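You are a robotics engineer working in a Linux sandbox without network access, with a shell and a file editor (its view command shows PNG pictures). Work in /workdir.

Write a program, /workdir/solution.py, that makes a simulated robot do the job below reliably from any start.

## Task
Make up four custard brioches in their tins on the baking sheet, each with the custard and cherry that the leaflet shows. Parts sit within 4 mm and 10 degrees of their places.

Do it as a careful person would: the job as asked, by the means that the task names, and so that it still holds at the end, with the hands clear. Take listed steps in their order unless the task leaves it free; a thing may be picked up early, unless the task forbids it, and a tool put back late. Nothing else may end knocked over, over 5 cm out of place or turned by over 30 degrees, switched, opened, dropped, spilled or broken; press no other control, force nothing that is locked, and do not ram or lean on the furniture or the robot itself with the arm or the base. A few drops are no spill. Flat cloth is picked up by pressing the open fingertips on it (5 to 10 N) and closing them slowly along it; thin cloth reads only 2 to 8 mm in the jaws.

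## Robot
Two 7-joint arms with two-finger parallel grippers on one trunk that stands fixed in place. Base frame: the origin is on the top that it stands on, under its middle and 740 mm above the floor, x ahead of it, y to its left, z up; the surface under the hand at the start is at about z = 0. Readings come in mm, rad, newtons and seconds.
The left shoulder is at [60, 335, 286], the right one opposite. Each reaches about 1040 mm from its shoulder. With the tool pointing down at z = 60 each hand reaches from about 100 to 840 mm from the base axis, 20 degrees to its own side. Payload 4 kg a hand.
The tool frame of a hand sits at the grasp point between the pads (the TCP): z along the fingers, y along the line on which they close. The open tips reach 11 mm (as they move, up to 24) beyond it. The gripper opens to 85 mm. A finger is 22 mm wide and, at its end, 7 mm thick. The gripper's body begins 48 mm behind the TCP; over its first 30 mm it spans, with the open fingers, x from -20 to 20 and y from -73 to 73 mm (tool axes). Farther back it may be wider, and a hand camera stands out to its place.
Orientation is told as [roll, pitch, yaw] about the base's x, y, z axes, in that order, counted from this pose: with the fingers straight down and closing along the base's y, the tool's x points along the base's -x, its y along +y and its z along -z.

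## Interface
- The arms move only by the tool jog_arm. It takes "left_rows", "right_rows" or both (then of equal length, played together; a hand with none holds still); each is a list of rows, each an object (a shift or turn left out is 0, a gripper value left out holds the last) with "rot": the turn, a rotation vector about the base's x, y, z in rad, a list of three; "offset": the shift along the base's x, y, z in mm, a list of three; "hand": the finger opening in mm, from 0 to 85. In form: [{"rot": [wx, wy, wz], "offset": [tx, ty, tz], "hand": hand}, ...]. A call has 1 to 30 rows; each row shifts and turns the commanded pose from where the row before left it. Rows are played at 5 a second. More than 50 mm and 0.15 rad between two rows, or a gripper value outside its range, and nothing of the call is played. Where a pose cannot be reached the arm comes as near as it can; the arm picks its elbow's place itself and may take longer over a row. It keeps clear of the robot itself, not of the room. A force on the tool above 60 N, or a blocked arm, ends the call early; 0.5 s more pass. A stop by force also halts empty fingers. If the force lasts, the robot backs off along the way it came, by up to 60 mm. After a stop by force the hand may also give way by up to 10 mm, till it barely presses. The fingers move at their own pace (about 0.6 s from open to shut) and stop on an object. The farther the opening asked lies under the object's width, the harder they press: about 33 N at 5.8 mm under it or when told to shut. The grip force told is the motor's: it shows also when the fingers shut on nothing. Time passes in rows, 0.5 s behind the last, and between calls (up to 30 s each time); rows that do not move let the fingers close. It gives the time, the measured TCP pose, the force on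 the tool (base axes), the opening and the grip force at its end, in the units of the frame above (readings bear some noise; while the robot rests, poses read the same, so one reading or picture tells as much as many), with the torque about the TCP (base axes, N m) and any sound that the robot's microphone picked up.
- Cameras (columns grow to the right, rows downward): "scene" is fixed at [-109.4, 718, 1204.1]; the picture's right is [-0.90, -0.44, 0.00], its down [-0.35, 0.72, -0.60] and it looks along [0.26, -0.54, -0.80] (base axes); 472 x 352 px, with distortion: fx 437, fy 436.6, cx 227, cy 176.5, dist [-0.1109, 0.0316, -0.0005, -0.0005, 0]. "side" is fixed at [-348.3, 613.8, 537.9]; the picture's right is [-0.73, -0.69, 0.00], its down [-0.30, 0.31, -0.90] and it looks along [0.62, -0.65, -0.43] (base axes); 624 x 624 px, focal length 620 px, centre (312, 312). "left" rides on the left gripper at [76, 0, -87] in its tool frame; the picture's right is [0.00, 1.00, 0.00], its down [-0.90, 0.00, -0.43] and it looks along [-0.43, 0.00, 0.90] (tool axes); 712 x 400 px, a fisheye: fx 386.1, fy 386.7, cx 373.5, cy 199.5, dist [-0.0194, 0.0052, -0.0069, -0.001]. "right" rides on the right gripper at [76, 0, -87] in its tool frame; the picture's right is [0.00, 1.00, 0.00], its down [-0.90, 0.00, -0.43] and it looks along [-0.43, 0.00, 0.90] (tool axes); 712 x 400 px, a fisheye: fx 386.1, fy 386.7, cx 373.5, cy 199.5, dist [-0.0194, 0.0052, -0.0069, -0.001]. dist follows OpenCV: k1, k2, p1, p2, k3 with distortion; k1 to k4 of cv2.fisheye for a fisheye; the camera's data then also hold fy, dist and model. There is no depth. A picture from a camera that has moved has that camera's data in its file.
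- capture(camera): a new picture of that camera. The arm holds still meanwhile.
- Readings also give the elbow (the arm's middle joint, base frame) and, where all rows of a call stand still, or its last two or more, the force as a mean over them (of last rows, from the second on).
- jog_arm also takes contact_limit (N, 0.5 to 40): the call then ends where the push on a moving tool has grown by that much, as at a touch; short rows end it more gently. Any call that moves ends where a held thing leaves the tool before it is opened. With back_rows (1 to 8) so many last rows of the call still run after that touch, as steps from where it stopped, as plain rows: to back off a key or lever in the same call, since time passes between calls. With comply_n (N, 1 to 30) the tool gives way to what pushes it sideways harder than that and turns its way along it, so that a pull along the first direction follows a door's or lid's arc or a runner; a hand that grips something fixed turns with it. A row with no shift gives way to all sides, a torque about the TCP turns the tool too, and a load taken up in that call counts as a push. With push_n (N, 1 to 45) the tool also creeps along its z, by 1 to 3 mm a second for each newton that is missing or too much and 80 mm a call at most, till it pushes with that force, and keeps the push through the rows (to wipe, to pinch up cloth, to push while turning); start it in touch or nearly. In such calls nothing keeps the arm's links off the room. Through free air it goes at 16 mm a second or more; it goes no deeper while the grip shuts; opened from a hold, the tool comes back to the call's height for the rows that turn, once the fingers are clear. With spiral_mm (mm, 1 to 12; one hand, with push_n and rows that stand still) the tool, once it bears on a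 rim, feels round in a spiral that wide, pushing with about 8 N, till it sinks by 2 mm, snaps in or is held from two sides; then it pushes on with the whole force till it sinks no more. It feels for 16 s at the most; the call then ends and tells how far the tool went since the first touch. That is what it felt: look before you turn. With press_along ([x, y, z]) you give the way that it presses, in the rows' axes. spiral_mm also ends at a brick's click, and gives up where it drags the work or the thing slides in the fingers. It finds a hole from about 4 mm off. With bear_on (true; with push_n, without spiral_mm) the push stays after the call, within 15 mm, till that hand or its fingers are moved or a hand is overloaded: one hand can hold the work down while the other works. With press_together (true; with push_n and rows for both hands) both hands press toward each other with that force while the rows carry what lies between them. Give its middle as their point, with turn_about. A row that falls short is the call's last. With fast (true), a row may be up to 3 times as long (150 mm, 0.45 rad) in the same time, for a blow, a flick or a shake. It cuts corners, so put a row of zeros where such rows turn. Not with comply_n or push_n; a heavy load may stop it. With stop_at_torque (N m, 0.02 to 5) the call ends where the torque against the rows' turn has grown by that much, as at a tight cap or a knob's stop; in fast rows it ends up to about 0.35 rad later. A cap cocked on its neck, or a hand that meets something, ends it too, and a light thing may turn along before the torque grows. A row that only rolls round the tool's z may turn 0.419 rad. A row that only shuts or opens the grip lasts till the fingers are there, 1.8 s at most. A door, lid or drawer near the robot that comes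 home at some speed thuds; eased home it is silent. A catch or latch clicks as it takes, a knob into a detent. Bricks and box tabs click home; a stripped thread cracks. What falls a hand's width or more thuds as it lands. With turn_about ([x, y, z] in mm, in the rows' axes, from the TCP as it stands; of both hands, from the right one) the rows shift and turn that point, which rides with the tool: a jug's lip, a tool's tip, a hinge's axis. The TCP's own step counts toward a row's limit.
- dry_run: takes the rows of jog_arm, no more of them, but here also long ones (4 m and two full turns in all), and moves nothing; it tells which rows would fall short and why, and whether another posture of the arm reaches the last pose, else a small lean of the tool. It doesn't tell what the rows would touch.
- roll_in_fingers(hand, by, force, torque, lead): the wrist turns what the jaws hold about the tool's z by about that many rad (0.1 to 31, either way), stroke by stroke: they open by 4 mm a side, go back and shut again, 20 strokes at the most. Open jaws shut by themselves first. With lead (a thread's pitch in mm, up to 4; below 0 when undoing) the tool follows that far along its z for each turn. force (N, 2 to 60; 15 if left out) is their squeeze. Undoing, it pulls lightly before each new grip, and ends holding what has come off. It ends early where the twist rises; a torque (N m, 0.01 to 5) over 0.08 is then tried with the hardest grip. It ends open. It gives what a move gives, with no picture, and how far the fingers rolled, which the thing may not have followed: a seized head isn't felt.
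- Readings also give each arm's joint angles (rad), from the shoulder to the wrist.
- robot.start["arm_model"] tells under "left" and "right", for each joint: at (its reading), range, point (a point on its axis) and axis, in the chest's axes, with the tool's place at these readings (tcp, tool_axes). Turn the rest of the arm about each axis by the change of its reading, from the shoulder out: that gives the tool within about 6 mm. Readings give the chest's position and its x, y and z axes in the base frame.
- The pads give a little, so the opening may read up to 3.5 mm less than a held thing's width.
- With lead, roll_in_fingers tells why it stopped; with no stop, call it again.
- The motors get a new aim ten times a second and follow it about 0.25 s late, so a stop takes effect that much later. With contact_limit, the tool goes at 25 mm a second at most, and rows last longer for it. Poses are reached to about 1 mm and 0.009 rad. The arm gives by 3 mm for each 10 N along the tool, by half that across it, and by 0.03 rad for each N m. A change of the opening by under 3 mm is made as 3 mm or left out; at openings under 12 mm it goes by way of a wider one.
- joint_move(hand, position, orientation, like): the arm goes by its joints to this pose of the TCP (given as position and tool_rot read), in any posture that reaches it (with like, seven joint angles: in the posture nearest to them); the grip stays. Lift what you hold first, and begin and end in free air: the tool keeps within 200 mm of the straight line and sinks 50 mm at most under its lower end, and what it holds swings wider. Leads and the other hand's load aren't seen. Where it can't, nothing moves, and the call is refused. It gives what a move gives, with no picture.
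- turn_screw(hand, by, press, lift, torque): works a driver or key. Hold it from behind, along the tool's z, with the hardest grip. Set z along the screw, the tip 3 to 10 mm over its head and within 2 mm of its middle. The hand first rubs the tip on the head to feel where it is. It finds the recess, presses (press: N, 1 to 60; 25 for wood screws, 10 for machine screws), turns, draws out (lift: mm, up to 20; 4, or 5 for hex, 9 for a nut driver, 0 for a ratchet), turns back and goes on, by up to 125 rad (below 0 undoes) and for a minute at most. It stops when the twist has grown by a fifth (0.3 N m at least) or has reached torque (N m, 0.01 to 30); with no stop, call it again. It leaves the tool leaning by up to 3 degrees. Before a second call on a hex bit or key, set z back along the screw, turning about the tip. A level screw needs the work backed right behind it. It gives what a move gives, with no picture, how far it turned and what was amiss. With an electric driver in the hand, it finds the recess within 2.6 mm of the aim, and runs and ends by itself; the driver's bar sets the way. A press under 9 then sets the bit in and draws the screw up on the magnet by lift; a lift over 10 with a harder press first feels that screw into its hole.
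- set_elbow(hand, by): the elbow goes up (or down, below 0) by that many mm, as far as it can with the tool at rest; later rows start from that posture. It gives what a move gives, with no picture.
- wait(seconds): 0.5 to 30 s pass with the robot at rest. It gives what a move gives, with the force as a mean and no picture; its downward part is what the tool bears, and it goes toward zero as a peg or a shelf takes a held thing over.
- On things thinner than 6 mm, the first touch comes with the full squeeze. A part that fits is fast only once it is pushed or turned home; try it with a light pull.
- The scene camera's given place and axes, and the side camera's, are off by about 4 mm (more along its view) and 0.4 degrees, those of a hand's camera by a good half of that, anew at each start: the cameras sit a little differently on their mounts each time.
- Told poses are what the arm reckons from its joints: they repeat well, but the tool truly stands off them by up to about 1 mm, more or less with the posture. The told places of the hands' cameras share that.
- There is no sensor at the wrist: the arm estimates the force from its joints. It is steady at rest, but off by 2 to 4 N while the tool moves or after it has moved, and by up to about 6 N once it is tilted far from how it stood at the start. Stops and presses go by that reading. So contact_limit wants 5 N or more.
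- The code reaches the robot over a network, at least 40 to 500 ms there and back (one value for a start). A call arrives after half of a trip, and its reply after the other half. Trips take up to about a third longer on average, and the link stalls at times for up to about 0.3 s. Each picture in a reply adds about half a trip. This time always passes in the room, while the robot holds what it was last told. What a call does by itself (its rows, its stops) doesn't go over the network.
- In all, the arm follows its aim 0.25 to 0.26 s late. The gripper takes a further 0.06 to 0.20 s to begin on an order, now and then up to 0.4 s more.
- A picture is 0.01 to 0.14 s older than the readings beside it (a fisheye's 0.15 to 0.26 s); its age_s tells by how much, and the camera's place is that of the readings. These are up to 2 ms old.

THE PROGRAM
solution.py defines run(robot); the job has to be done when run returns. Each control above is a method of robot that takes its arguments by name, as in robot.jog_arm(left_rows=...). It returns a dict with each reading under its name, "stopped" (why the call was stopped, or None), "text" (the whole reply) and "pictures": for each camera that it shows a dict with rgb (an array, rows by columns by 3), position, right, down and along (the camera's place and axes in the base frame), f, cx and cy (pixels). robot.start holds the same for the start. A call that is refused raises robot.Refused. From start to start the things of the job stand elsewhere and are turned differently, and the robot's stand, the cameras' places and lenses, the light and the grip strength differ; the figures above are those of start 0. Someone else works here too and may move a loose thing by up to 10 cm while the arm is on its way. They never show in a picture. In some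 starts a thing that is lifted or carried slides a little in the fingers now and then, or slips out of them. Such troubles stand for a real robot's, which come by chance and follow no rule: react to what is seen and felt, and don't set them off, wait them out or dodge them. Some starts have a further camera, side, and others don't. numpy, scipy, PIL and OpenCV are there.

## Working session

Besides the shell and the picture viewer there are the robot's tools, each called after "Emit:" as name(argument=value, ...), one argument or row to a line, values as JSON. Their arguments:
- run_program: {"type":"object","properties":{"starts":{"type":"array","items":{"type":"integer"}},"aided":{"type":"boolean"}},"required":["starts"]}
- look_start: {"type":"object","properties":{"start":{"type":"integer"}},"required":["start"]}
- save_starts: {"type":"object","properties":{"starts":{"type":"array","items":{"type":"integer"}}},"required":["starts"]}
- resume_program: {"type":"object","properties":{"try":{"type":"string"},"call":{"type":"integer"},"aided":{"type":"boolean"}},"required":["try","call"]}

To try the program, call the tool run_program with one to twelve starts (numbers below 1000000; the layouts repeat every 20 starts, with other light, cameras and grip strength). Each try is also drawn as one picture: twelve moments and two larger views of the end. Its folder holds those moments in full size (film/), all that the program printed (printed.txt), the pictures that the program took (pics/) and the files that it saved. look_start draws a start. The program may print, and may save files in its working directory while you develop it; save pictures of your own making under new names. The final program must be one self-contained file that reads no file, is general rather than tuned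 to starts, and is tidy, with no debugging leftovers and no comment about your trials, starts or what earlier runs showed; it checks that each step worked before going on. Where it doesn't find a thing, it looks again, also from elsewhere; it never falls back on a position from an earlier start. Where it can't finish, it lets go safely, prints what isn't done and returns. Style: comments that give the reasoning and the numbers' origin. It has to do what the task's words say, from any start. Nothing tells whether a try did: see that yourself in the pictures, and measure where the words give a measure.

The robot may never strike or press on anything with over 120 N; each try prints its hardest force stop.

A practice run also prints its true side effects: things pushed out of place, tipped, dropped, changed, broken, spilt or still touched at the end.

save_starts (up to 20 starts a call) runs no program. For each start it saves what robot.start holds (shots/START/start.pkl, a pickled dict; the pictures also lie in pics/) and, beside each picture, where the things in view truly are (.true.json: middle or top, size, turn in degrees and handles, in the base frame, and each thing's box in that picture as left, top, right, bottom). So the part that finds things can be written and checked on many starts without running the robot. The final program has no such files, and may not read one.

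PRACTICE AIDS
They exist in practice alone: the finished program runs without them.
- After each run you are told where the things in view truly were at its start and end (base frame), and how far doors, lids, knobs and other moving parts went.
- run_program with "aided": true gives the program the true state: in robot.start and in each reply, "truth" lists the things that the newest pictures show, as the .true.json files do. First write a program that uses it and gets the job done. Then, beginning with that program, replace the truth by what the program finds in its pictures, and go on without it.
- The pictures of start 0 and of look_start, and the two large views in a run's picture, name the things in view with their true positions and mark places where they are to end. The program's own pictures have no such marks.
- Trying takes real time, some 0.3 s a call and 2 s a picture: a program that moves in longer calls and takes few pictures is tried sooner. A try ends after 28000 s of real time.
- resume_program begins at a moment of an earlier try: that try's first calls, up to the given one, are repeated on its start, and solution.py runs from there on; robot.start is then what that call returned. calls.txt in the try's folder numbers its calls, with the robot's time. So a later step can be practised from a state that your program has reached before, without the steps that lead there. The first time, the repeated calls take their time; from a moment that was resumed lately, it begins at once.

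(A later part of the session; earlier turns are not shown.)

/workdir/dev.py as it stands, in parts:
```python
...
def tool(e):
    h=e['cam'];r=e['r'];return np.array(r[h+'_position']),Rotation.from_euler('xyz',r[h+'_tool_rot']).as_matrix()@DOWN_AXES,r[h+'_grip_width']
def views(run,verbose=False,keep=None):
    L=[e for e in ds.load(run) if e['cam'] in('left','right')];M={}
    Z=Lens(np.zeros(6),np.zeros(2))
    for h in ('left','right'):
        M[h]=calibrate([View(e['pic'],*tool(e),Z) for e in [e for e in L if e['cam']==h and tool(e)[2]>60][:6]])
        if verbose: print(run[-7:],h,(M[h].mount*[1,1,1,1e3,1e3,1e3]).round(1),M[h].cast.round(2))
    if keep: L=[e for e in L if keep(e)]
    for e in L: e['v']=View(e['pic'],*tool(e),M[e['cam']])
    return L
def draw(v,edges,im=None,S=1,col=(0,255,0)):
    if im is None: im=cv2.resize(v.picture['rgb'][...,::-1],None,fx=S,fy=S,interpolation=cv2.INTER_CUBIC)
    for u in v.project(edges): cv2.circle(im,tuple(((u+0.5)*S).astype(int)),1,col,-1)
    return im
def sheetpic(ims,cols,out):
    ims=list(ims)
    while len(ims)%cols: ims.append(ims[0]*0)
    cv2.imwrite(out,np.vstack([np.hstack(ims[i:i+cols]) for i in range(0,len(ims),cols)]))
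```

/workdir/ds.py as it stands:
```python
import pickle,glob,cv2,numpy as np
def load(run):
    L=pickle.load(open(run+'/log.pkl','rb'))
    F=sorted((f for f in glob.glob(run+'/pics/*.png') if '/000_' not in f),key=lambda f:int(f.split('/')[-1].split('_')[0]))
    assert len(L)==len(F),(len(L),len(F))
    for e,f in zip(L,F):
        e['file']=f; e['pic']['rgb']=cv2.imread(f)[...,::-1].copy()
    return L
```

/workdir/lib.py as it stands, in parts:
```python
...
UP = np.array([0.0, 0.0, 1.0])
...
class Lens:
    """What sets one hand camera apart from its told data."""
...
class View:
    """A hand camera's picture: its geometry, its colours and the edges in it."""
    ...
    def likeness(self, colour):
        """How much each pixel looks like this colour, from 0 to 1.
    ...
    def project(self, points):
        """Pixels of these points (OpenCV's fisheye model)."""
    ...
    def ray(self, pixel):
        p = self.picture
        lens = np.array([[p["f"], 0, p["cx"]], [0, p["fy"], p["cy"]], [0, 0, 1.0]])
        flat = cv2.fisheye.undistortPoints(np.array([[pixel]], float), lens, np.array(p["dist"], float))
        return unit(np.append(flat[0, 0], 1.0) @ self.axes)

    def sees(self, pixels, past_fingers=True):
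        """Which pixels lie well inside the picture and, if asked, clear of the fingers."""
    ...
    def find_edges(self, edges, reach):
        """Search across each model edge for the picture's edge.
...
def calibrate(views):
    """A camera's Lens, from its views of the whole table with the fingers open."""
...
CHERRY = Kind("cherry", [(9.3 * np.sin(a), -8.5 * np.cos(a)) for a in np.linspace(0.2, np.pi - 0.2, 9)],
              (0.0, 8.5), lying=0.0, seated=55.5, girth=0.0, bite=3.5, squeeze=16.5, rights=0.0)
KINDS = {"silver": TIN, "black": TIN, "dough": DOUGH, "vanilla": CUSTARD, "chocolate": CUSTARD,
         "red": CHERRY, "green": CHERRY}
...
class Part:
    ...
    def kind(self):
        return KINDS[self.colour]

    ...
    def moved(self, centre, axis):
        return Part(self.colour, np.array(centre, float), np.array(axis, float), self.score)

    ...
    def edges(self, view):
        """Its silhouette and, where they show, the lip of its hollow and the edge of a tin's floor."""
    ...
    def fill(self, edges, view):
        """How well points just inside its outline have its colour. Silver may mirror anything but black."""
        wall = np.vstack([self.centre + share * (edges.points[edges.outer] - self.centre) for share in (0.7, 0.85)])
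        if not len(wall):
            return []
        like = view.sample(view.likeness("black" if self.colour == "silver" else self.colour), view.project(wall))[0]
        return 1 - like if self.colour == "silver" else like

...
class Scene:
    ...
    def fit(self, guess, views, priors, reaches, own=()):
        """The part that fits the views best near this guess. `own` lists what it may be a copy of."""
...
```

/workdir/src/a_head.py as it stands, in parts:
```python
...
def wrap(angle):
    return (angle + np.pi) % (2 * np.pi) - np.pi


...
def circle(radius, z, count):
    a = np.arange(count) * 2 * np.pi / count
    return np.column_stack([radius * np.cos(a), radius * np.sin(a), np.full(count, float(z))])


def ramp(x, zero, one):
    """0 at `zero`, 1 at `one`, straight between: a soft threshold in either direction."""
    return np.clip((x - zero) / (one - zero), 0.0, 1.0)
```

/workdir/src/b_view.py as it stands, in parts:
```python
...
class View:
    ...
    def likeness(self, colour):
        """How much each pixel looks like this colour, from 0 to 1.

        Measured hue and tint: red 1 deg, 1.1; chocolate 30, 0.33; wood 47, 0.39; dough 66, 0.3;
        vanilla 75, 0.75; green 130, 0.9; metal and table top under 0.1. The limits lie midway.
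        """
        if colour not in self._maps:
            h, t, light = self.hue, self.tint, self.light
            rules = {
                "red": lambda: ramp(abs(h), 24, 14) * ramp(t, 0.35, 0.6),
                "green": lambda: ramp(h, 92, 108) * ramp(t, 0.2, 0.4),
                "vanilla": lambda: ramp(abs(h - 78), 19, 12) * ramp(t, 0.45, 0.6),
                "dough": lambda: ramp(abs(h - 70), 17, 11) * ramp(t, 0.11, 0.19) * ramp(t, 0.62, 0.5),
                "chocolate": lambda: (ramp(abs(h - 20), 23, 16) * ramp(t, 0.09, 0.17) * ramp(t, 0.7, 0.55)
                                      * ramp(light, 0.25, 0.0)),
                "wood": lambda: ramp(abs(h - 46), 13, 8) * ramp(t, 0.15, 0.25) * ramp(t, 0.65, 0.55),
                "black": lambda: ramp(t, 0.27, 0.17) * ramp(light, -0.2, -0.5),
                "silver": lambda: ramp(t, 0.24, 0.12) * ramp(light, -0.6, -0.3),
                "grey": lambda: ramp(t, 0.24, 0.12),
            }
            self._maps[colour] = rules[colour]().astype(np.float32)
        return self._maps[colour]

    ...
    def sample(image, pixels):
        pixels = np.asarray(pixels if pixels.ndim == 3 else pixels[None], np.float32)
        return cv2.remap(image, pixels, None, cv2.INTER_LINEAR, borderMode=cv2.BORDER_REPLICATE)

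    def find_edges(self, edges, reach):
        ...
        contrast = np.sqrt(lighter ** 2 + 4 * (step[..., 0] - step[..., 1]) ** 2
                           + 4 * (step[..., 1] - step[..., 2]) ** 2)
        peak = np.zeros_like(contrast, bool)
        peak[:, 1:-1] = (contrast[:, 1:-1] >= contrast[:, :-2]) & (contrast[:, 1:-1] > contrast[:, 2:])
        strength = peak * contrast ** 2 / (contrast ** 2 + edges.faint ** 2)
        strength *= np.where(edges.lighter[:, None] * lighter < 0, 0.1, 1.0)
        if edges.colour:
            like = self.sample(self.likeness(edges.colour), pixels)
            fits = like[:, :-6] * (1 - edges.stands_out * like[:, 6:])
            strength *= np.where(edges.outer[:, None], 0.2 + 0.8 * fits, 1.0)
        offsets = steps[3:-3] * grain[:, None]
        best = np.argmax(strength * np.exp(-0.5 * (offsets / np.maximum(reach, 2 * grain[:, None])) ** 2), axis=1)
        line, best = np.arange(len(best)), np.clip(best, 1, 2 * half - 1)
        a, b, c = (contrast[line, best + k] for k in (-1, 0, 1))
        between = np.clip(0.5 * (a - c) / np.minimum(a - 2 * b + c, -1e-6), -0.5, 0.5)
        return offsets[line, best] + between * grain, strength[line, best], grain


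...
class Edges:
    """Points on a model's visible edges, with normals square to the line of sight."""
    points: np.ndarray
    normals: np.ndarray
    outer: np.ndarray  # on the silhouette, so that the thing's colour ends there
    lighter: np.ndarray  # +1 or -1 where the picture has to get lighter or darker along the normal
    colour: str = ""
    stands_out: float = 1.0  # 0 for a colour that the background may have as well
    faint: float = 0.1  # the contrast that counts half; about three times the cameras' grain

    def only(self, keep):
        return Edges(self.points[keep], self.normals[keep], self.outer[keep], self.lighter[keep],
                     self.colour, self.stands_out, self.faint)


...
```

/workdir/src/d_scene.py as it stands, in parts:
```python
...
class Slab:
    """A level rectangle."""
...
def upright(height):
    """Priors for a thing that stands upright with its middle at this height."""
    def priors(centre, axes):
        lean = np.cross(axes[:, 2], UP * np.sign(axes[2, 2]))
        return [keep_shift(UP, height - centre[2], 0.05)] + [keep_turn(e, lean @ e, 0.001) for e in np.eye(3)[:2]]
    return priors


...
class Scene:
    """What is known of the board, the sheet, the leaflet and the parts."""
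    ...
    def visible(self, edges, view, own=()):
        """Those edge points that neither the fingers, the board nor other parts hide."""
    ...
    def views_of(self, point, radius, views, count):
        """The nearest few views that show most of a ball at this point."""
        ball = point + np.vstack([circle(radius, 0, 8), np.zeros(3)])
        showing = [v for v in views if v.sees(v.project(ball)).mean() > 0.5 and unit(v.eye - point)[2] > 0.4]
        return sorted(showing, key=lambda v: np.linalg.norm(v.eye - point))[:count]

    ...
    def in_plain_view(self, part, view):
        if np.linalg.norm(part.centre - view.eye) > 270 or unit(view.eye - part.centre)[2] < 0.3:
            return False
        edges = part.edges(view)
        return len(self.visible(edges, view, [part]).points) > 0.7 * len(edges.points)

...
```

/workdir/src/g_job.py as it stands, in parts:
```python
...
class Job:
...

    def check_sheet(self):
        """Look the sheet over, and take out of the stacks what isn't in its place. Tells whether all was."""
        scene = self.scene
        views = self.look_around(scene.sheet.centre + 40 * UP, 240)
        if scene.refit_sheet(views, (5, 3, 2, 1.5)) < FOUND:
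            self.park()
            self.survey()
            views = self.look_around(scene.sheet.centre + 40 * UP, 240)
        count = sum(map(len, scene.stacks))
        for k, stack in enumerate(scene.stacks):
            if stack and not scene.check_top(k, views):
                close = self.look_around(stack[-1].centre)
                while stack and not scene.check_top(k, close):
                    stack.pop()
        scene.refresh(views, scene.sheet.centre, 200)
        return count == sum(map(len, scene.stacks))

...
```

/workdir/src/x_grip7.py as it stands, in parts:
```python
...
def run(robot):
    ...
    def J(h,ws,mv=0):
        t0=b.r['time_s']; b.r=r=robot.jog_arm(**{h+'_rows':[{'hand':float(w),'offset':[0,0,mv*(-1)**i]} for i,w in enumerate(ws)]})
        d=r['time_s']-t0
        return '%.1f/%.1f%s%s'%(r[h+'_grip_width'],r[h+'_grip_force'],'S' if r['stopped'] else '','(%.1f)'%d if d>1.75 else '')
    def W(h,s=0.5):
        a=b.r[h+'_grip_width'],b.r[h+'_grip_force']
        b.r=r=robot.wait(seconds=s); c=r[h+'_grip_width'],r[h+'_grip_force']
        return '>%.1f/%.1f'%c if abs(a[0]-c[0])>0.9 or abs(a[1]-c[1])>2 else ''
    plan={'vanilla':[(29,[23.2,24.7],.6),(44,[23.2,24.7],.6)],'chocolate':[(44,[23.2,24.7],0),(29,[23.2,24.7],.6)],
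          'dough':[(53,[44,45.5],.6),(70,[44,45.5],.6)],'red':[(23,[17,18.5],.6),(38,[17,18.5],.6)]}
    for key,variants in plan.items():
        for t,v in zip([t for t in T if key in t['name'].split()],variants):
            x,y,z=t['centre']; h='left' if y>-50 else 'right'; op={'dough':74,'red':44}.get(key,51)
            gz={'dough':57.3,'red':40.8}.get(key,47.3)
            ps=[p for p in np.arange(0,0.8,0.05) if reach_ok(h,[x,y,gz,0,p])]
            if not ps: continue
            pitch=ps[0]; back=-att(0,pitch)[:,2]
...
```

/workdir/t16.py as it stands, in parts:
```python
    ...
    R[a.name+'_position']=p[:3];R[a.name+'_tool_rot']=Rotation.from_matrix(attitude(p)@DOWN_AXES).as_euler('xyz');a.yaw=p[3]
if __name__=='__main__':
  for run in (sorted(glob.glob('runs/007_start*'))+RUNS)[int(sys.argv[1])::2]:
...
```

```bash
cd /workdir && cat > t17.py <<'EOF'
from dev import *
ims=[]
for run in ['runs/008_start200','runs/008_start201','runs/008_start205']:
    L=views(run,keep=lambda e:e['tag'] in('leave','check_sheet') and e['r'][e['cam']+'_grip_width']>55)
    got=0
    for e in L[::3]:
        T=e['truth'];sh=[t for t in T if 'sheet' in t['name']]
        if not sh: continue
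        sh=sh[0];v=e['v']
        sc=Scene(); sc.sheet=Slab(np.array([*sh['centre'][:2],0.]),wrap(4*np.radians(sh['yaw']))/4,np.full(2,110.)); sc.board=Slab(sc.sheet.centre,0,np.array([200,500.]))
        D=[t for t in T if 'dough' in t['name'] and abs(t['centre'][2]-39)<2]
        for t in D[:1]:
            c=np.array(t['centre']);p=Part('dough',c*[1,1,0]+38.5*UP,UP); tin=Part('silver',c*[1,1,0]+29*UP,UP); sc.stacks[0]=[tin,p]
            if not sc.views_of(p.centre,20,[v],1): continue
            f=sc.fit(p,[v],upright(38.5),(5,4,3,2,1.5,1.5),[p])
            ed=sc.visible(f.edges(v),v,[p]);o,s,g=v.find_edges(ed,1.5)
            S=3;im=cv2.resize(v.picture['rgb'][...,::-1],None,fx=S,fy=S,interpolation=cv2.INTER_CUBIC)
            for u,ss,oo,gg in zip(v.project(ed.points),s,o,g):
                w=ss*np.exp(-.5*(oo/(.35+.8*gg))**2); cv2.circle(im,tuple(((u+.5)*S).astype(int)),2,(0,int(255*w),int(255*(1-w))),-1)
            u=(v.project(p.centre)*S).astype(int);im=cv2.copyMakeBorder(im,200,200,200,200,0)[u[1]+20:u[1]+380,u[0]+20:u[0]+380].copy()
            cv2.putText(im,'%.2f'%f.score,(5,20),0,.7,(255,0,0),2);ims.append(im);got+=1
        if got>=4:break
sheetpic(ims,4,'m0.png')
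EOF
python3 t17.py
```

```text
(no output)
```

View /workdir/m0.png

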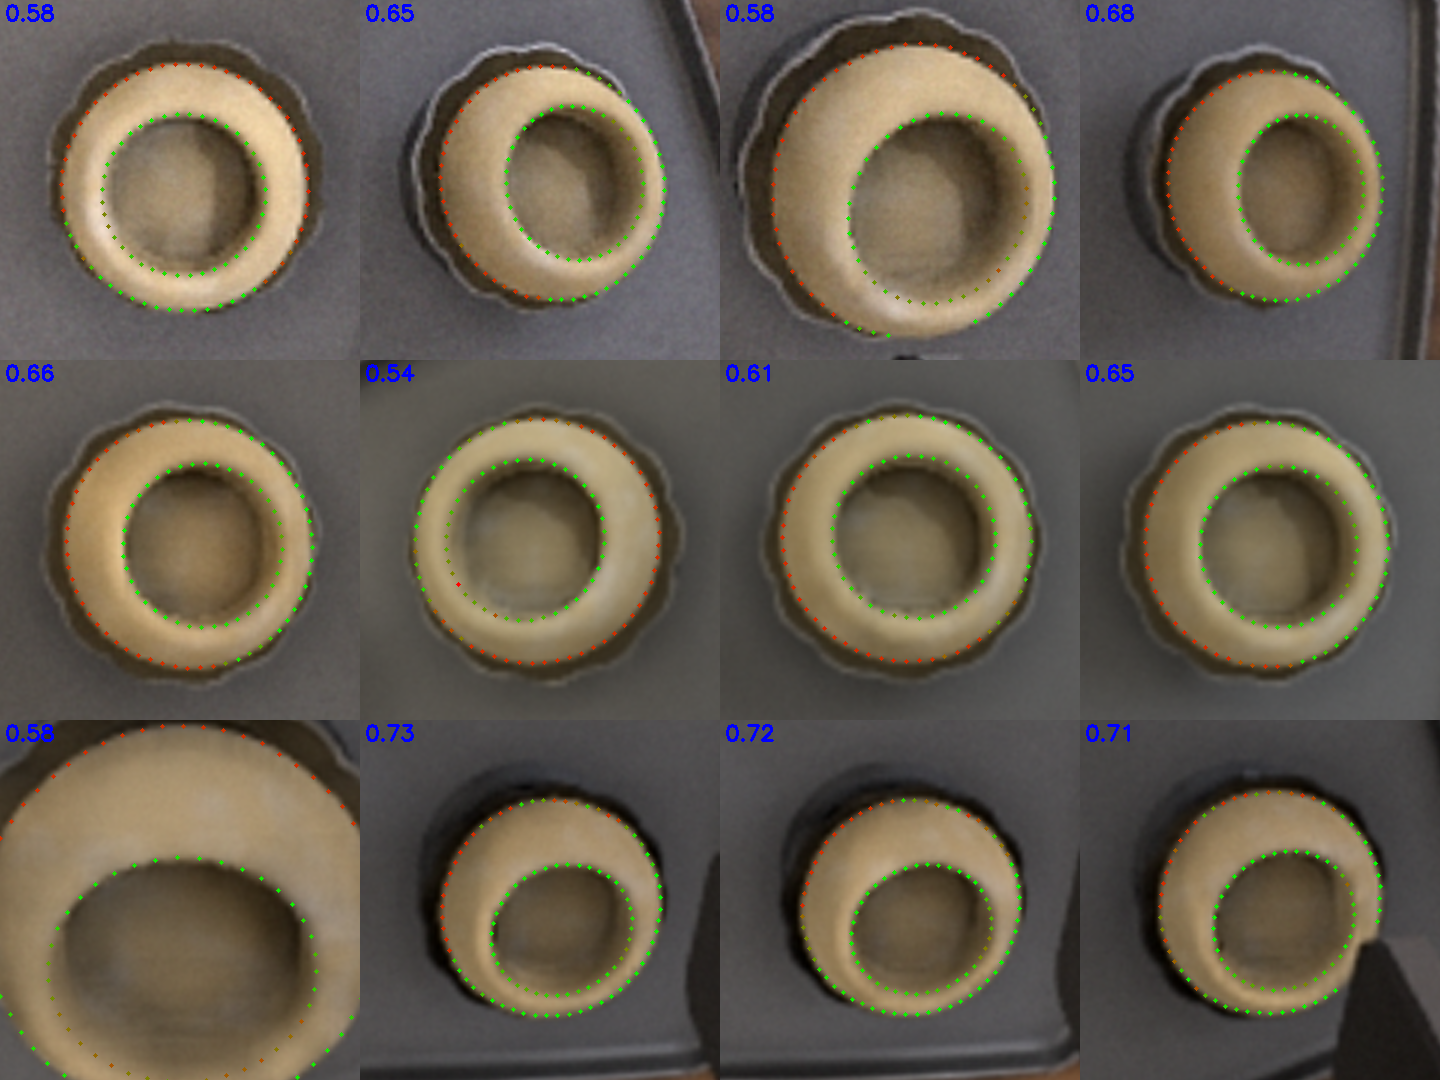

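```bash
cd /workdir && cat > t18.py <<'EOF'
from dev import *
import sys
def crops(run,name,at=None,maxd=260,n=4,tags=None):
    out=[]
    L=views(run,keep=lambda e:(tags is None or e['tag'] in tags))
    for e in L:
        v=e['v']
        for t in e['truth'] or []:
            c=np.array(t['centre'])
            if name in t['name'] and np.linalg.norm(c-v.eye)<maxd and v.sees(v.project(c)) and (at is None or np.linalg.norm(c[:2]-at)<10):
                out.append((e,c))
    out=[out[i] for i in np.unique(np.linspace(0,len(out)-1,n).astype(int))] if out else []
    ims=[]
    for e,c in out:
        v=e['v'];u=v.project(c).astype(int);r=int((1.7*(25 if name=='dough' else 14))*386/np.linalg.norm(c-v.eye))
        def cut(im): return cv2.resize(cv2.copyMakeBorder(im,r,r,r,r,0)[u[1]:u[1]+2*r,u[0]:u[0]+2*r],(170,170),interpolation=cv2.INTER_CUBIC)
        a=cut(v.picture['rgb'][...,::-1].copy());b=cut(cv2.cvtColor((v.likeness(name)*255).astype(np.uint8),cv2.COLOR_GRAY2BGR))
        p=np.s_[u[1]-r//3:u[1]+r//3,u[0]-r//3:u[0]+r//3]
        print(run[-3:],e['n'],name,'hue',np.percentile(v.hue[p],(10,50,90)).round(),'tint',np.percentile(v.tint[p],(10,50,90)).round(2),'light',np.percentile(v.light[p],(10,50,90)).round(2),'rgb',np.median(v.rgb[p].reshape(-1,3),axis=0).round())
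        ims+=[a,b]
    return ims
if __name__=='__main__':
    ims=crops('runs/008_start205','dough',np.array([178,335]),400)
    for r in (200,201,202,205): ims+=crops('runs/008_start%d'%r,'chocolate',None,200)
    sheetpic(ims,8,'m0.png')
EOF
python3 t18.py
```

```text
bash:  5267 Killed                     python3 t18.py
```

View /workdir/m0.png

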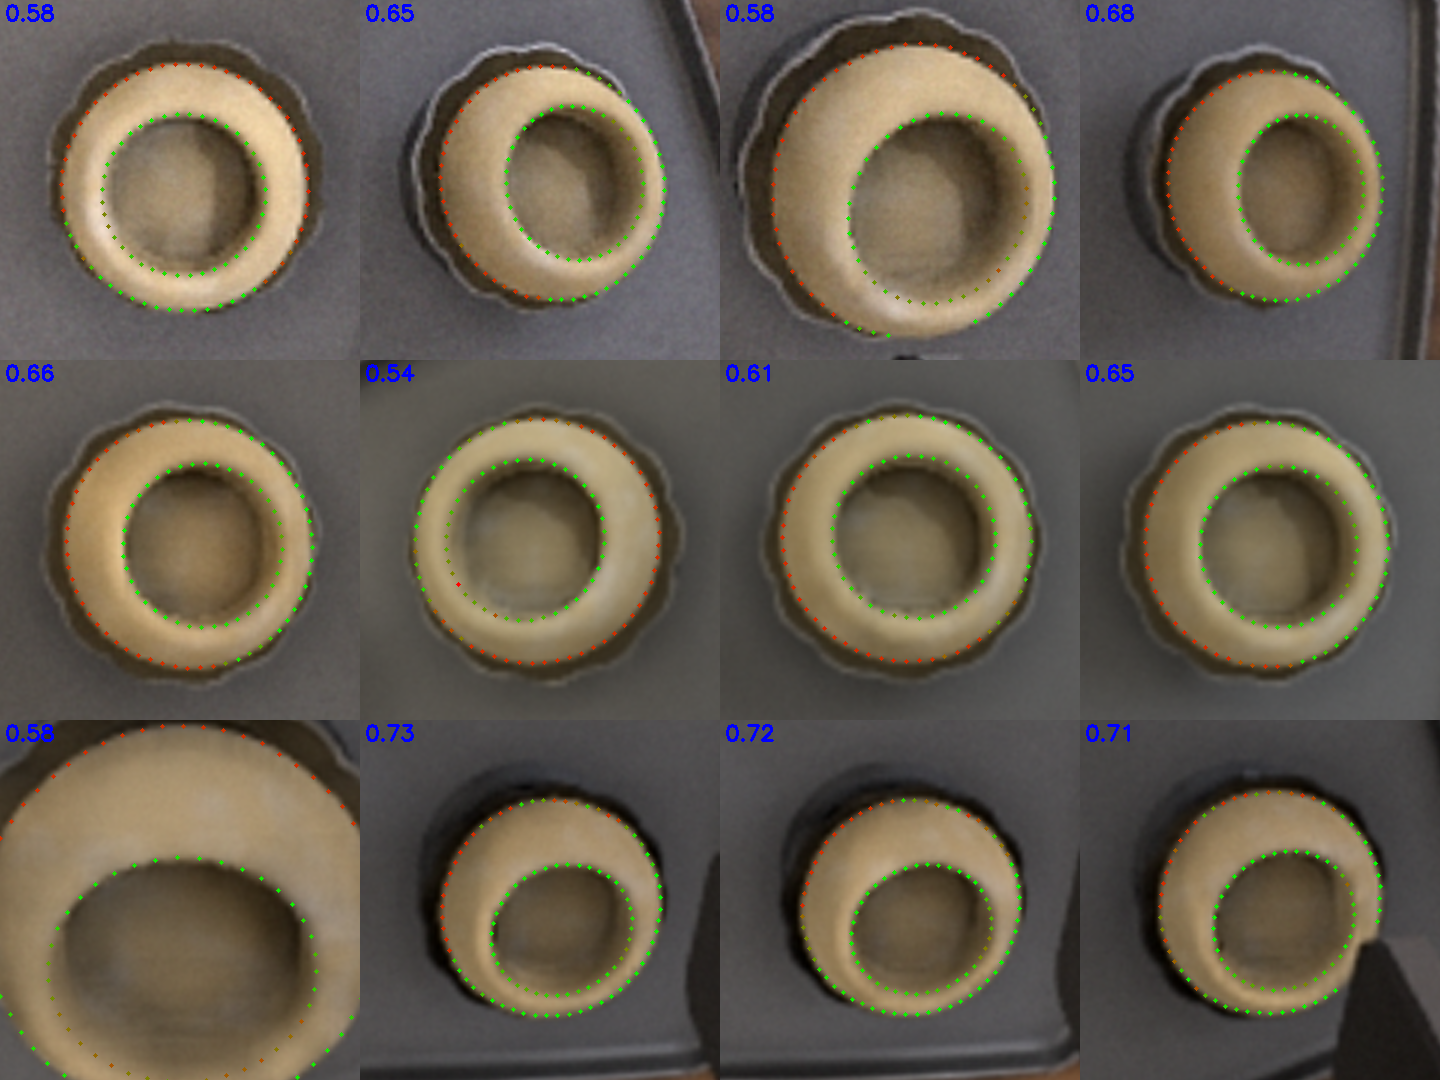

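```bash
cd /workdir && cat > ds.py <<'EOF'
import pickle,glob,cv2,numpy as np
def load(run,rgb=True):
    L=pickle.load(open(run+'/log.pkl','rb'))
    F=sorted((f for f in glob.glob(run+'/pics/*.png') if '/000_' not in f),key=lambda f:int(f.split('/')[-1].split('_')[0]))
    assert len(L)==len(F),(len(L),len(F))
    for e,f in zip(L,F):
        e['file']=f
        if rgb: e['pic']['rgb']=cv2.imread(f)[...,::-1].copy()
    return L
EOF
python3 - <<'EOF'
s=open('/workdir/dev.py').read()
a=s.index('def views(');b=s.index('def draw(')
s=s[:a]+'''class E(dict):
    """log entry; e['v'] builds the View on demand (not cached), e.eye/e.px(p) are cheap"""
    def __missing__(s,k):
        if k=='v': return View(dict(s['pic'],rgb=cv2.imread(s['file'])[...,::-1].copy()),*tool(s),s['lens'])
        raise KeyError(k)
    @property
    def eye(s): return s['pic']['position']
    def px(s,p):
        v=View.__new__(View);v.picture=q=s['pic'];v.eye=q['position'];v.axes=np.array([q['right'],q['down'],q['along']]);return v.project(np.array(p,float))
    def shows(s,p,m=25):
        u=s.px(p);return m<u[0]<712-m and m<u[1]<400-m
def views(run,verbose=False,keep=None):
    L=[E(e) for e in ds.load(run,False) if e['cam'] in('left','right')]
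    f=run+'/lens.pkl'
    try: M={h:Lens(*m) for h,m in pickle.load(open('/tmp/lens_'+run.split('/')[-1],'rb')).items()}
    except Exception:
        for e in L: e['lens']=Lens(np.zeros(6),np.zeros(2))
        M={h:calibrate([e['v'] for e in [e for e in L if e['cam']==h and tool(e)[2]>60][:6]]) for h in ('left','right')}
        pickle.dump({h:(m.mount,m.cast) for h,m in M.items()},open('/tmp/lens_'+run.split('/')[-1],'wb'))
    if verbose: print(run[-7:],{h:((m.mount*[1,1,1,1e3,1e3,1e3]).round(1),m.cast.round(2)) for h,m in M.items()})
    for e in L: e['lens']=M[e['cam']]
    return [e for e in L if keep is None or keep(e)]
'''+s[b:]
open('/workdir/dev.py','w').write(s)
s=open('/workdir/t18.py').read()
s=s.replace("        v=e['v']\n        for t","        for t").replace("np.linalg.norm(c-v.eye)<maxd and v.sees(v.project(c))","np.linalg.norm(c-e.eye)<maxd and e.shows(c)")
open('/workdir/t18.py','w').write(s)
EOF
python3 t18.py
```

```text
205 11 dough hue [ 61.  64. 104.] tint [0.06 0.25 0.3 ] light [0.1  0.48 0.85] rgb [186. 159. 117.]
205 212 dough hue [62. 65. 90.] tint [0.13 0.26 0.33] light [-0.04  0.32  0.72] rgb [185. 156. 119.]
205 266 dough hue [61. 64. 77.] tint [0.2  0.27 0.33] light [-0.14  0.24  0.63] rgb [153. 129.  96.]
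205 319 dough hue [61. 65. 88.] tint [0.17 0.26 0.31] light [0.04 0.4  0.75] rgb [190. 160. 119.]
200 188 chocolate hue [22. 32. 45.] tint [0.32 0.41 0.7 ] light [-1.13 -0.69 -0.44] rgb [55. 35. 28.]
200 751 chocolate hue [16. 28. 35.] tint [0.23 0.33 0.41] light [-0.72 -0.47 -0.22] rgb [64. 45. 38.]
200 899 chocolate hue [20. 28. 36.] tint [0.29 0.36 0.51] light [-0.88 -0.72 -0.48] rgb [51. 34. 27.]
200 1011 chocolate hue [ 28. 112. 134.] tint [0.34 0.59 1.17] light [-0.87 -0.6  -0.3 ] rgb [41. 56. 28.]
201 254 chocolate hue [18. 30. 44.] tint [0.28 0.35 0.73] light [-1.24 -0.69 -0.38] rgb [45. 31. 23.]
201 904 chocolate hue [29. 32. 34.] tint [0.31 0.36 0.39] light [-0.71 -0.54 -0.44] rgb [58. 41. 33.]
201 1213 chocolate hue [19. 29. 35.] tint [0.27 0.36 0.51] light [-0.92 -0.72 -0.41] rgb [37. 24. 18.]
201 1414 chocolate hue [19. 29. 35.] tint [0.28 0.34 0.43] light [-1.01 -0.74 -0.46] rgb [45. 32. 23.]
202 848 chocolate hue [19. 27. 39.] tint [0.29 0.35 0.6 ] light [-0.87 -0.73 -0.4 ] rgb [49. 30. 23.]
202 892 chocolate hue [-13.  16.  28.] tint [0.1  0.25 0.38] light [-0.84 -0.5  -0.05] rgb [53. 40. 37.]
202 993 chocolate hue [20. 30. 40.] tint [0.21 0.3  0.61] light [-1.38 -0.93 -0.59] rgb [39. 30. 22.]
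202 1090 chocolate hue [52. 64. 65.] tint [0.2  0.32 0.33] light [-2.12  0.41  0.48] rgb [148. 131. 102.]
205 126 chocolate hue [16. 24. 37.] tint [0.04 0.05 0.09] light [-0.79 -0.07  0.09] rgb [75. 70. 68.]
205 472 chocolate hue [-1. 25. 30.] tint [0.14 0.29 0.32] light [-0.75 -0.55 -0.17] rgb [57. 42. 36.]
205 598 chocolate hue [-4. 26. 32.] tint [0.14 0.29 0.33] light [-0.78 -0.56 -0.21] rgb [48. 35. 30.]
205 793 chocolate hue [19. 28. 32.] tint [0.23 0.3  0.35] light [-0.9  -0.68 -0.41] rgb [45. 33. 27.]
```

View /workdir/m0.png

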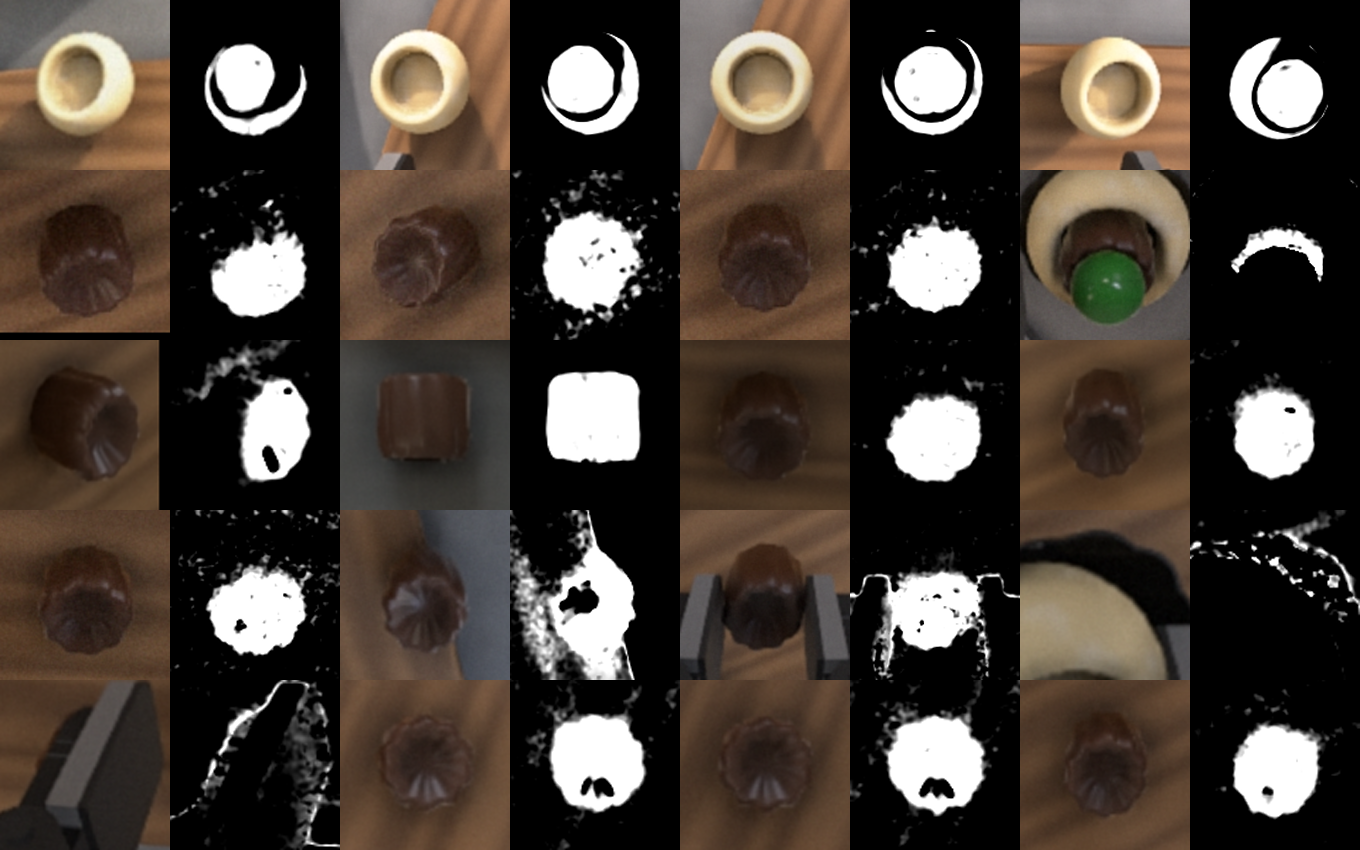

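```bash
cd /workdir && cat > bench.py <<'EOF'
# single close view fits on true parts (loose + seated top) and on empty places
from dev import *
import sys,collections
from multiprocessing import Pool
def colour_of(n): return next(c for c in KINDS if c in n.split())
def scene_of(e):
    T=e['truth'];sc=Scene();sh=[t for t in T if 'sheet' in t['name']]
    c=np.array([*sh[0]['centre'][:2],0.]) if sh else np.array([5000,0,0.])
    sc.sheet=Slab(c,wrap(4*np.radians(sh[0]['yaw']))/4 if sh else 0,np.full(2,110.)); sc.board=Slab(np.zeros(3),0,np.array([1,1.]))
    for t in T:
        if 'sheet' not in t['name']:
            p=Part(colour_of(t['name']),np.array(t['centre'],float),UP); p.t=t
            if abs(p.centre[2]-12-p.kind.half)<1: p.centre[2]=12+p.kind.half
            if abs(p.centre[2]-16.5-p.kind.seated)<1.2: p.centre[2]=16.5+p.kind.seated
            sc.loose.append(p)
    return sc
def one(run):
    rng=np.random.default_rng(0);R=[]
    L=views(run,keep=lambda e:e['tag']!='survey' and e['truth'])
    for e in L[::max(1,len(L)//70)]:
        sc=scene_of(e);v=e['v']
        for p in sc.loose:
            seated=abs(p.centre[2]-16.5-p.kind.seated)<.1
            if (p.t['tilt']>3 and p.kind is not CHERRY) or not(seated or abs(p.centre[2]-12-p.kind.half)<.1) or not sc.in_plain_view(p,v): continue
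            if any(q is not p and np.linalg.norm((q.centre-p.centre)[:2])<8 and q.centre[2]>p.centre[2] for q in sc.loose): continue
            g=p.moved(p.centre+[*rng.uniform(-2,2,2),0],UP)
            f=sc.fit(g,[v],upright(p.centre[2]),(5,4,3,2,1.5,1.5),[p])
            R.append((p.colour+('*' if seated else ''),f.score,np.linalg.norm((f.centre-p.centre)[:2]),run[-3:],e['n'],p.centre))
        for c in KINDS:
            g=Part(c,v.eye+v.ray((rng.uniform(100,600),rng.uniform(40,250)))*170,UP);g.centre[2]=12+g.kind.half
            if all(np.linalg.norm((q.centre-g.centre)[:2])>55 for q in sc.loose) and sc.in_plain_view(g,v):
                R.append(('no '+c,sc.fit(g,[v],upright(g.centre[2]),(5,4,3,2,1.5,1.5)).score,0,run[-3:],e['n'],g.centre))
    return R
if __name__=='__main__':
    R=sum(Pool(2).map(one,sum((sorted(glob.glob('runs/'+a+'*')) for a in sys.argv[1:]),[])),[])
    pickle.dump(R,open('/tmp/bench.pkl','wb'))
    for c in sorted({r[0] for r in R}):
        s=np.array([r[1:3] for r in R if r[0]==c])
        if c[:2]=='no': print(c,len(s),np.percentile(s[:,0],(90,100)).round(2),end='; ')
        else: print('%-11s n%3d score'%(c,len(s)),np.percentile(s[:,0],(0,5,25,50)).round(2),'err',np.percentile(s[:,1],(50,90,100)).round(1))
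EOF
time python3 bench.py 008
```

```text
black       n 13 score [0.5  0.52 0.62 0.66] err [0.8 2.4 2.5]
black*      n 57 score [0.53 0.56 0.59 0.69] err [0.7 1.2 1.9]
chocolate   n100 score [0.23 0.34 0.46 0.52] err [1.1 1.8 2.7]
chocolate*  n  4 score [0.   0.07 0.35 0.5 ] err [1.  3.2 4. ]
dough       n 44 score [0.12 0.36 0.53 0.57] err [1.2 2.8 3.1]
dough*      n301 score [0.34 0.46 0.58 0.64] err [0.6 1.2 2.5]
green       n 30 score [0.86 0.94 0.95 0.95] err [0.9 1.7 3.8]
green*      n  7 score [0.9  0.91 0.94 0.95] err [0.3 0.6 0.7]
no black 166 [0. 0.]; no chocolate 153 [0.   0.01]; no dough 148 [0. 0.]; no green 161 [0. 0.]; no red 172 [0. 0.]; no silver 159 [0.32 0.42]; no vanilla 155 [0. 0.]; red         n 51 score [0.79 0.85 0.93 0.94] err [0.9 2.1 3.5]
silver      n  6 score [0.58 0.59 0.64 0.65] err [1.5 2.6 3.3]
silver*     n 16 score [0.62 0.63 0.67 0.68] err [0.7 1.  1.7]
vanilla     n 38 score [0.56 0.8  0.86 0.89] err [0.9 1.9 2.4]
real	0m22.748s
user	0m39.357s
sys	0m0.767s
```

```bash
cd /workdir && python3 - <<'EOF'
s=open('src/b_view.py').read()
s=s.replace('''            h, t, light = self.hue, self.tint, self.light
''','''            h, t, light = self.hue, self.tint, self.light
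            # In full sun pale things clip: first in red, which turns them lemon, and then to white.
            glare = ramp(self.rgb.max(axis=2), 225, 245) * np.maximum(ramp(abs(h - 90), 40, 28), ramp(t, 0.14, 0.08))
''')
s=s.replace('''ramp(abs(h - 78), 19, 12) * ramp(t, 0.45, 0.6),''','''np.maximum(ramp(abs(h - 78), 19, 12) * ramp(t, 0.45, 0.6), glare * ramp(t, 0.2, 0.35)),''')
s=s.replace('''ramp(abs(h - 70), 17, 11) * ramp(t, 0.11, 0.19) * ramp(t, 0.62, 0.5),''','''np.maximum(ramp(abs(h - 70), 17, 11) * ramp(t, 0.11, 0.19), glare) * ramp(t, 0.62, 0.5),''')
s=s.replace('''                "chocolate": lambda: (ramp(abs(h - 20), 23, 16) * ramp(t, 0.09, 0.17) * ramp(t, 0.7, 0.55)
                                      * ramp(light, 0.25, 0.0)),''','''                # Its glossy sides mirror the wood's hue, but stay darker than any shadow on it.
                "chocolate": lambda: np.maximum(ramp(abs(h - 20), 23, 16) * ramp(t, 0.7, 0.55) * ramp(light, 0.25, 0.0),
                                                ramp(abs(h - 38), 22, 16) * ramp(light, -0.6, -0.9)) * ramp(t, 0.09, 0.17),''')
s=s.replace('''            fits = like[:, :-6] * (1 - edges.stands_out * like[:, 6:])
''','''            light = self.sample(self.light, pixels)
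            # Its colour has to end here, unless what follows is its far darker mirror image or shadow.
            fits = like[:, :-6] * (1 - like[:, 6:] * ramp(abs(light[:, :-6] - light[:, 6:]), 0.45, 0.2))
''')
s=s.replace('''    stands_out: float = 1.0  # 0 for a colour that the background may have as well
''','').replace("self.colour, self.stands_out, self.faint)","self.colour, self.faint)")
open('src/b_view.py','w').write(s)
EOF
grep -n stands_out src/[a-w]*.py; python3 bench.py 008
cat > worst.py <<'EOF'
from bench import *
R=pickle.load(open('/tmp/bench.pkl','rb'));ims=[];Ls={}
for c in sys.argv[2:]:
    for r in sorted((r for r in R if r[0]==c),key=lambda r:r[1])[:6]:
        run=glob.glob('runs/%s*%s'%(sys.argv[1],r[3]))[0]
        e=[e for e in Ls.setdefault(run,views(run)) if e['n']==r[4]][0];v=e['v'];sc=scene_of(e)
        p=min(sc.loose,key=lambda p:np.linalg.norm(p.centre-r[5]));f=sc.fit(p,[v],upright(p.centre[2]),(5,4,3,2,1.5,1.5),[p])
        ed=sc.visible(f.edges(v),v,[p]);o,s,g=v.find_edges(ed,1.5)
        rad=int(1.6*p.kind.radius*386/np.linalg.norm(p.centre-v.eye));S=110/rad;u0=v.project(p.centre)-rad
        im=cv2.warpAffine(v.picture['rgb'][...,::-1].copy(),np.array([[S,0,-S*u0[0]],[0,S,-S*u0[1]]]),(220,220),flags=cv2.INTER_CUBIC)
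        for u,ss,oo,gg in zip(v.project(ed.points),s,o,g):
            w=ss*np.exp(-.5*(oo/(.35+.8*gg))**2); cv2.circle(im,tuple(((u-u0)*S).astype(int)),1,(0,int(255*w),int(255*(1-w))),-1)
        cv2.putText(im,'%s %s %d %.2f f%.2f'%(c[:3],r[3],r[4],r[1],np.mean(f.fill(ed,v))),(3,14),0,.45,(255,255,0),1);ims.append(im)
sheetpic(ims,6,'m0.png')
EOF
python3 worst.py 008 chocolate 'chocolate*' dough 'dough*'
```

```text
black       n 13 score [0.5  0.52 0.62 0.67] err [0.8 2.4 2.6]
black*      n 57 score [0.59 0.62 0.66 0.74] err [0.7 1.2 1.9]
chocolate   n100 score [0.33 0.37 0.54 0.68] err [1.  1.7 2.6]
chocolate*  n  4 score [0.   0.07 0.35 0.48] err [0.9 3.2 4. ]
dough       n 44 score [0.36 0.49 0.55 0.71] err [1.2 2.8 3.1]
dough*      n301 score [0.61 0.74 0.81 0.86] err [0.6 1.2 2.4]
green       n 30 score [0.86 0.94 0.95 0.95] err [0.9 1.7 3.8]
green*      n  7 score [0.9  0.91 0.94 0.95] err [0.3 0.6 0.7]
no black 166 [0. 0.]; no chocolate 153 [0.   0.01]; no dough 148 [0. 0.]; no green 161 [0. 0.]; no red 172 [0. 0.]; no silver 159 [0.32 0.42]; no vanilla 155 [0. 0.]; red         n 51 score [0.79 0.85 0.94 0.94] err [0.9 2.1 3.6]
silver      n  6 score [0.58 0.59 0.64 0.65] err [1.5 2.6 3.3]
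silver*     n 16 score [0.62 0.63 0.67 0.68] err [0.7 1.  1.7]
vanilla     n 38 score [0.56 0.81 0.87 0.89] err [0.9 1.9 2.4]
```

View /workdir/m0.png

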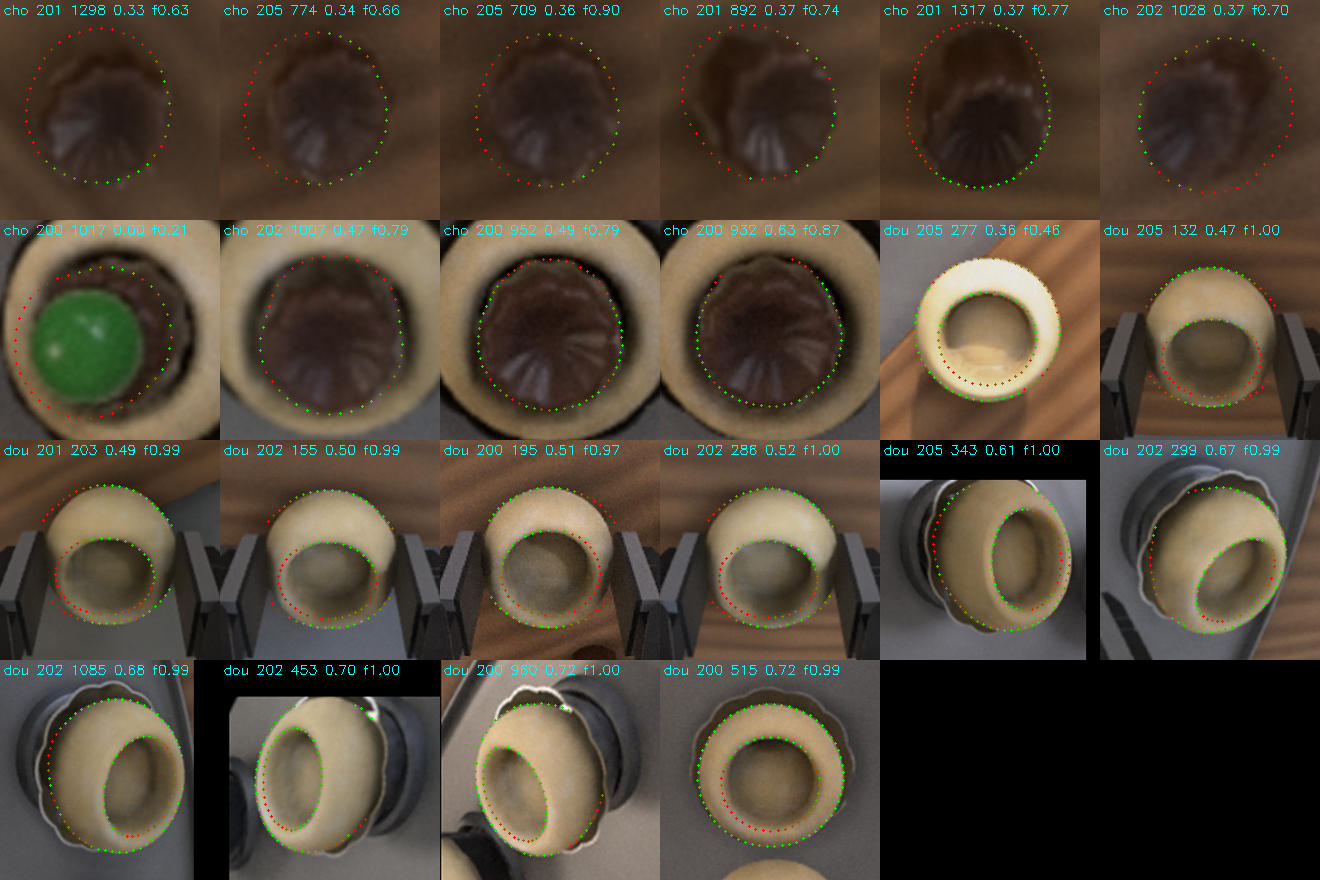

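```bash
cd /workdir && cat > t19.py <<'EOF'
from bench import *
e=[e for e in views('runs/008_start205') if e['n']==277][0];v=e['v'];sc=scene_of(e)
p=min(sc.loose,key=lambda p:np.linalg.norm(p.centre[:2]-[178,335]));ed=p.edges(v)
w=p.centre+0.8*(ed.points[ed.outer]-p.centre);u=v.project(w).round().astype(int)[::5]
for x,y in u: print(v.rgb[y,x].round(),round(float(v.hue[y,x])),v.tint[y,x].round(2),v.light[y,x].round(2),v.likeness('dough')[y,x].round(2))
EOF
python3 t19.py
```

```text
[230. 222. 191.] 106 0.09 0.73 0.26
[231. 227. 215.] -176 0.04 0.78 0.28
[232. 229. 220.] -163 0.05 0.79 0.33
[231. 226. 209.] 156 0.04 0.77 0.28
[228. 221. 200.] 126 0.05 0.74 0.17
[223. 209. 171.] 90 0.14 0.66 0.0
[223. 210. 165.] 89 0.18 0.65 0.0
[227. 218. 183.] 100 0.12 0.7 0.1
[228. 220. 190.] 107 0.09 0.72 0.13
[226. 215. 172.] 94 0.16 0.68 0.05
[224. 207. 158.] 85 0.21 0.64 0.31
[223. 207. 157.] 86 0.21 0.64 0.17
```

```bash
cd /workdir && python3 - <<'EOF'
s=open('src/b_view.py').read()
s=s.replace('''            # In full sun pale things clip: first in red, which turns them lemon, and then to white.
            glare = ramp(self.rgb.max(axis=2), 225, 245) * np.maximum(ramp(abs(h - 90), 40, 28), ramp(t, 0.14, 0.08))
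''','''            # The cameras saturate at about 230, first in red: pale things in the sun go lemon, then white.
            glare = ramp(self.rgb.max(axis=2), 200, 220) * np.maximum(ramp(abs(h - 100), 45, 33), ramp(t, 0.14, 0.08) / 2)
''')
open('src/b_view.py','w').write(s)
EOF
cat t9.py tt.py
```

```text
from tt import *
import sys
for run in (sorted(glob.glob('runs/007_start*'))+RUNS)[int(sys.argv[1])::2]:
    L=[e for e in views(run) if e['tag'].startswith('survey')];V=[e['v'] for e in L]
    S=Scene();t=time.time();ok=S.find_furniture(V);t1=time.time()
    T={ (x['name'],tuple(x['centre'])):x for e in L for x in e['truth']};T=list(T.values())
    sh=[x for x in T if 'sheet' in x['name']][0]
    f=lambda s:'%s %.1f %s'%(s.centre[:2].round(1),np.degrees(s.heading),s.half.round(1))
    print(run[-3:],ok,'board',(S.board.centre-sh['centre'])[:2].round(1),S.board.half.round(),'sheet',(S.sheet.centre-sh['centre'])[:2].round(1),'leaf',f(S.leaflet),'%.2f'%S.refit_sheet(V,(1.5,)))
    S.search(V,KINDS)
    compare(S,T,len(sys.argv)>2)
# helpers for tests against truth
from dev import *
import os
RUNS=['runs/006_start%d'%k for k in (21,26,28,31,33,36)]
def kind_of(n):
    if 'tin' in n: return TIN,n.split()[0]
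    if 'dough' in n: return DOUGH,'dough'
    if 'custard' in n: return CUSTARD,n.split()[1]
    if 'cherry' in n: return CHERRY,n.split()[0]
    return None,None
def truths(T):
    out=[]
    for t in T:
        k,c=kind_of(t['name'])
        if k: 
            p=Part(c,np.array(t['centre'],float),UP.copy()); p.t=t
            if t['tilt']==0: p.centre[2]=t['foot_top_z'][0]+k.half
            out.append(p)
    return out
def compare(S,T,verbose=True):
    P=truths(T);used=set();bad=0
    for p in P:
        c=[q for q in S.parts if q.colour==p.colour and np.linalg.norm((q.centre-p.centre)[:2])<15]
        if not c: print('   MISSING',p,p.centre,p.t['tilt']);bad+=1;continue
        q=c[0];used.add(q);err=q.centre-p.centre
        odd=np.linalg.norm(err)>2.5 or abs(np.degrees(q.tilt)-p.t['tilt']%180)>8
        if odd or (verbose and (p.t['tilt'] or q.score<PLAIN[q.colour])): print('   %s %-18s'%('BAD' if odd else '   ',p),p.centre,'err',err.round(1),'tilt %d/%d az %d score %.2f'%(np.degrees(q.tilt),p.t['tilt'],np.degrees(np.arctan2(q.axis[1],q.axis[0])),q.score))
    for q in S.parts:
        if q not in used and not(q.colour=='green' and q.score>.7): print('   EXTRA',q,q.centre.round(),'tilt %d score %.2f'%(np.degrees(q.tilt),q.score))
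```

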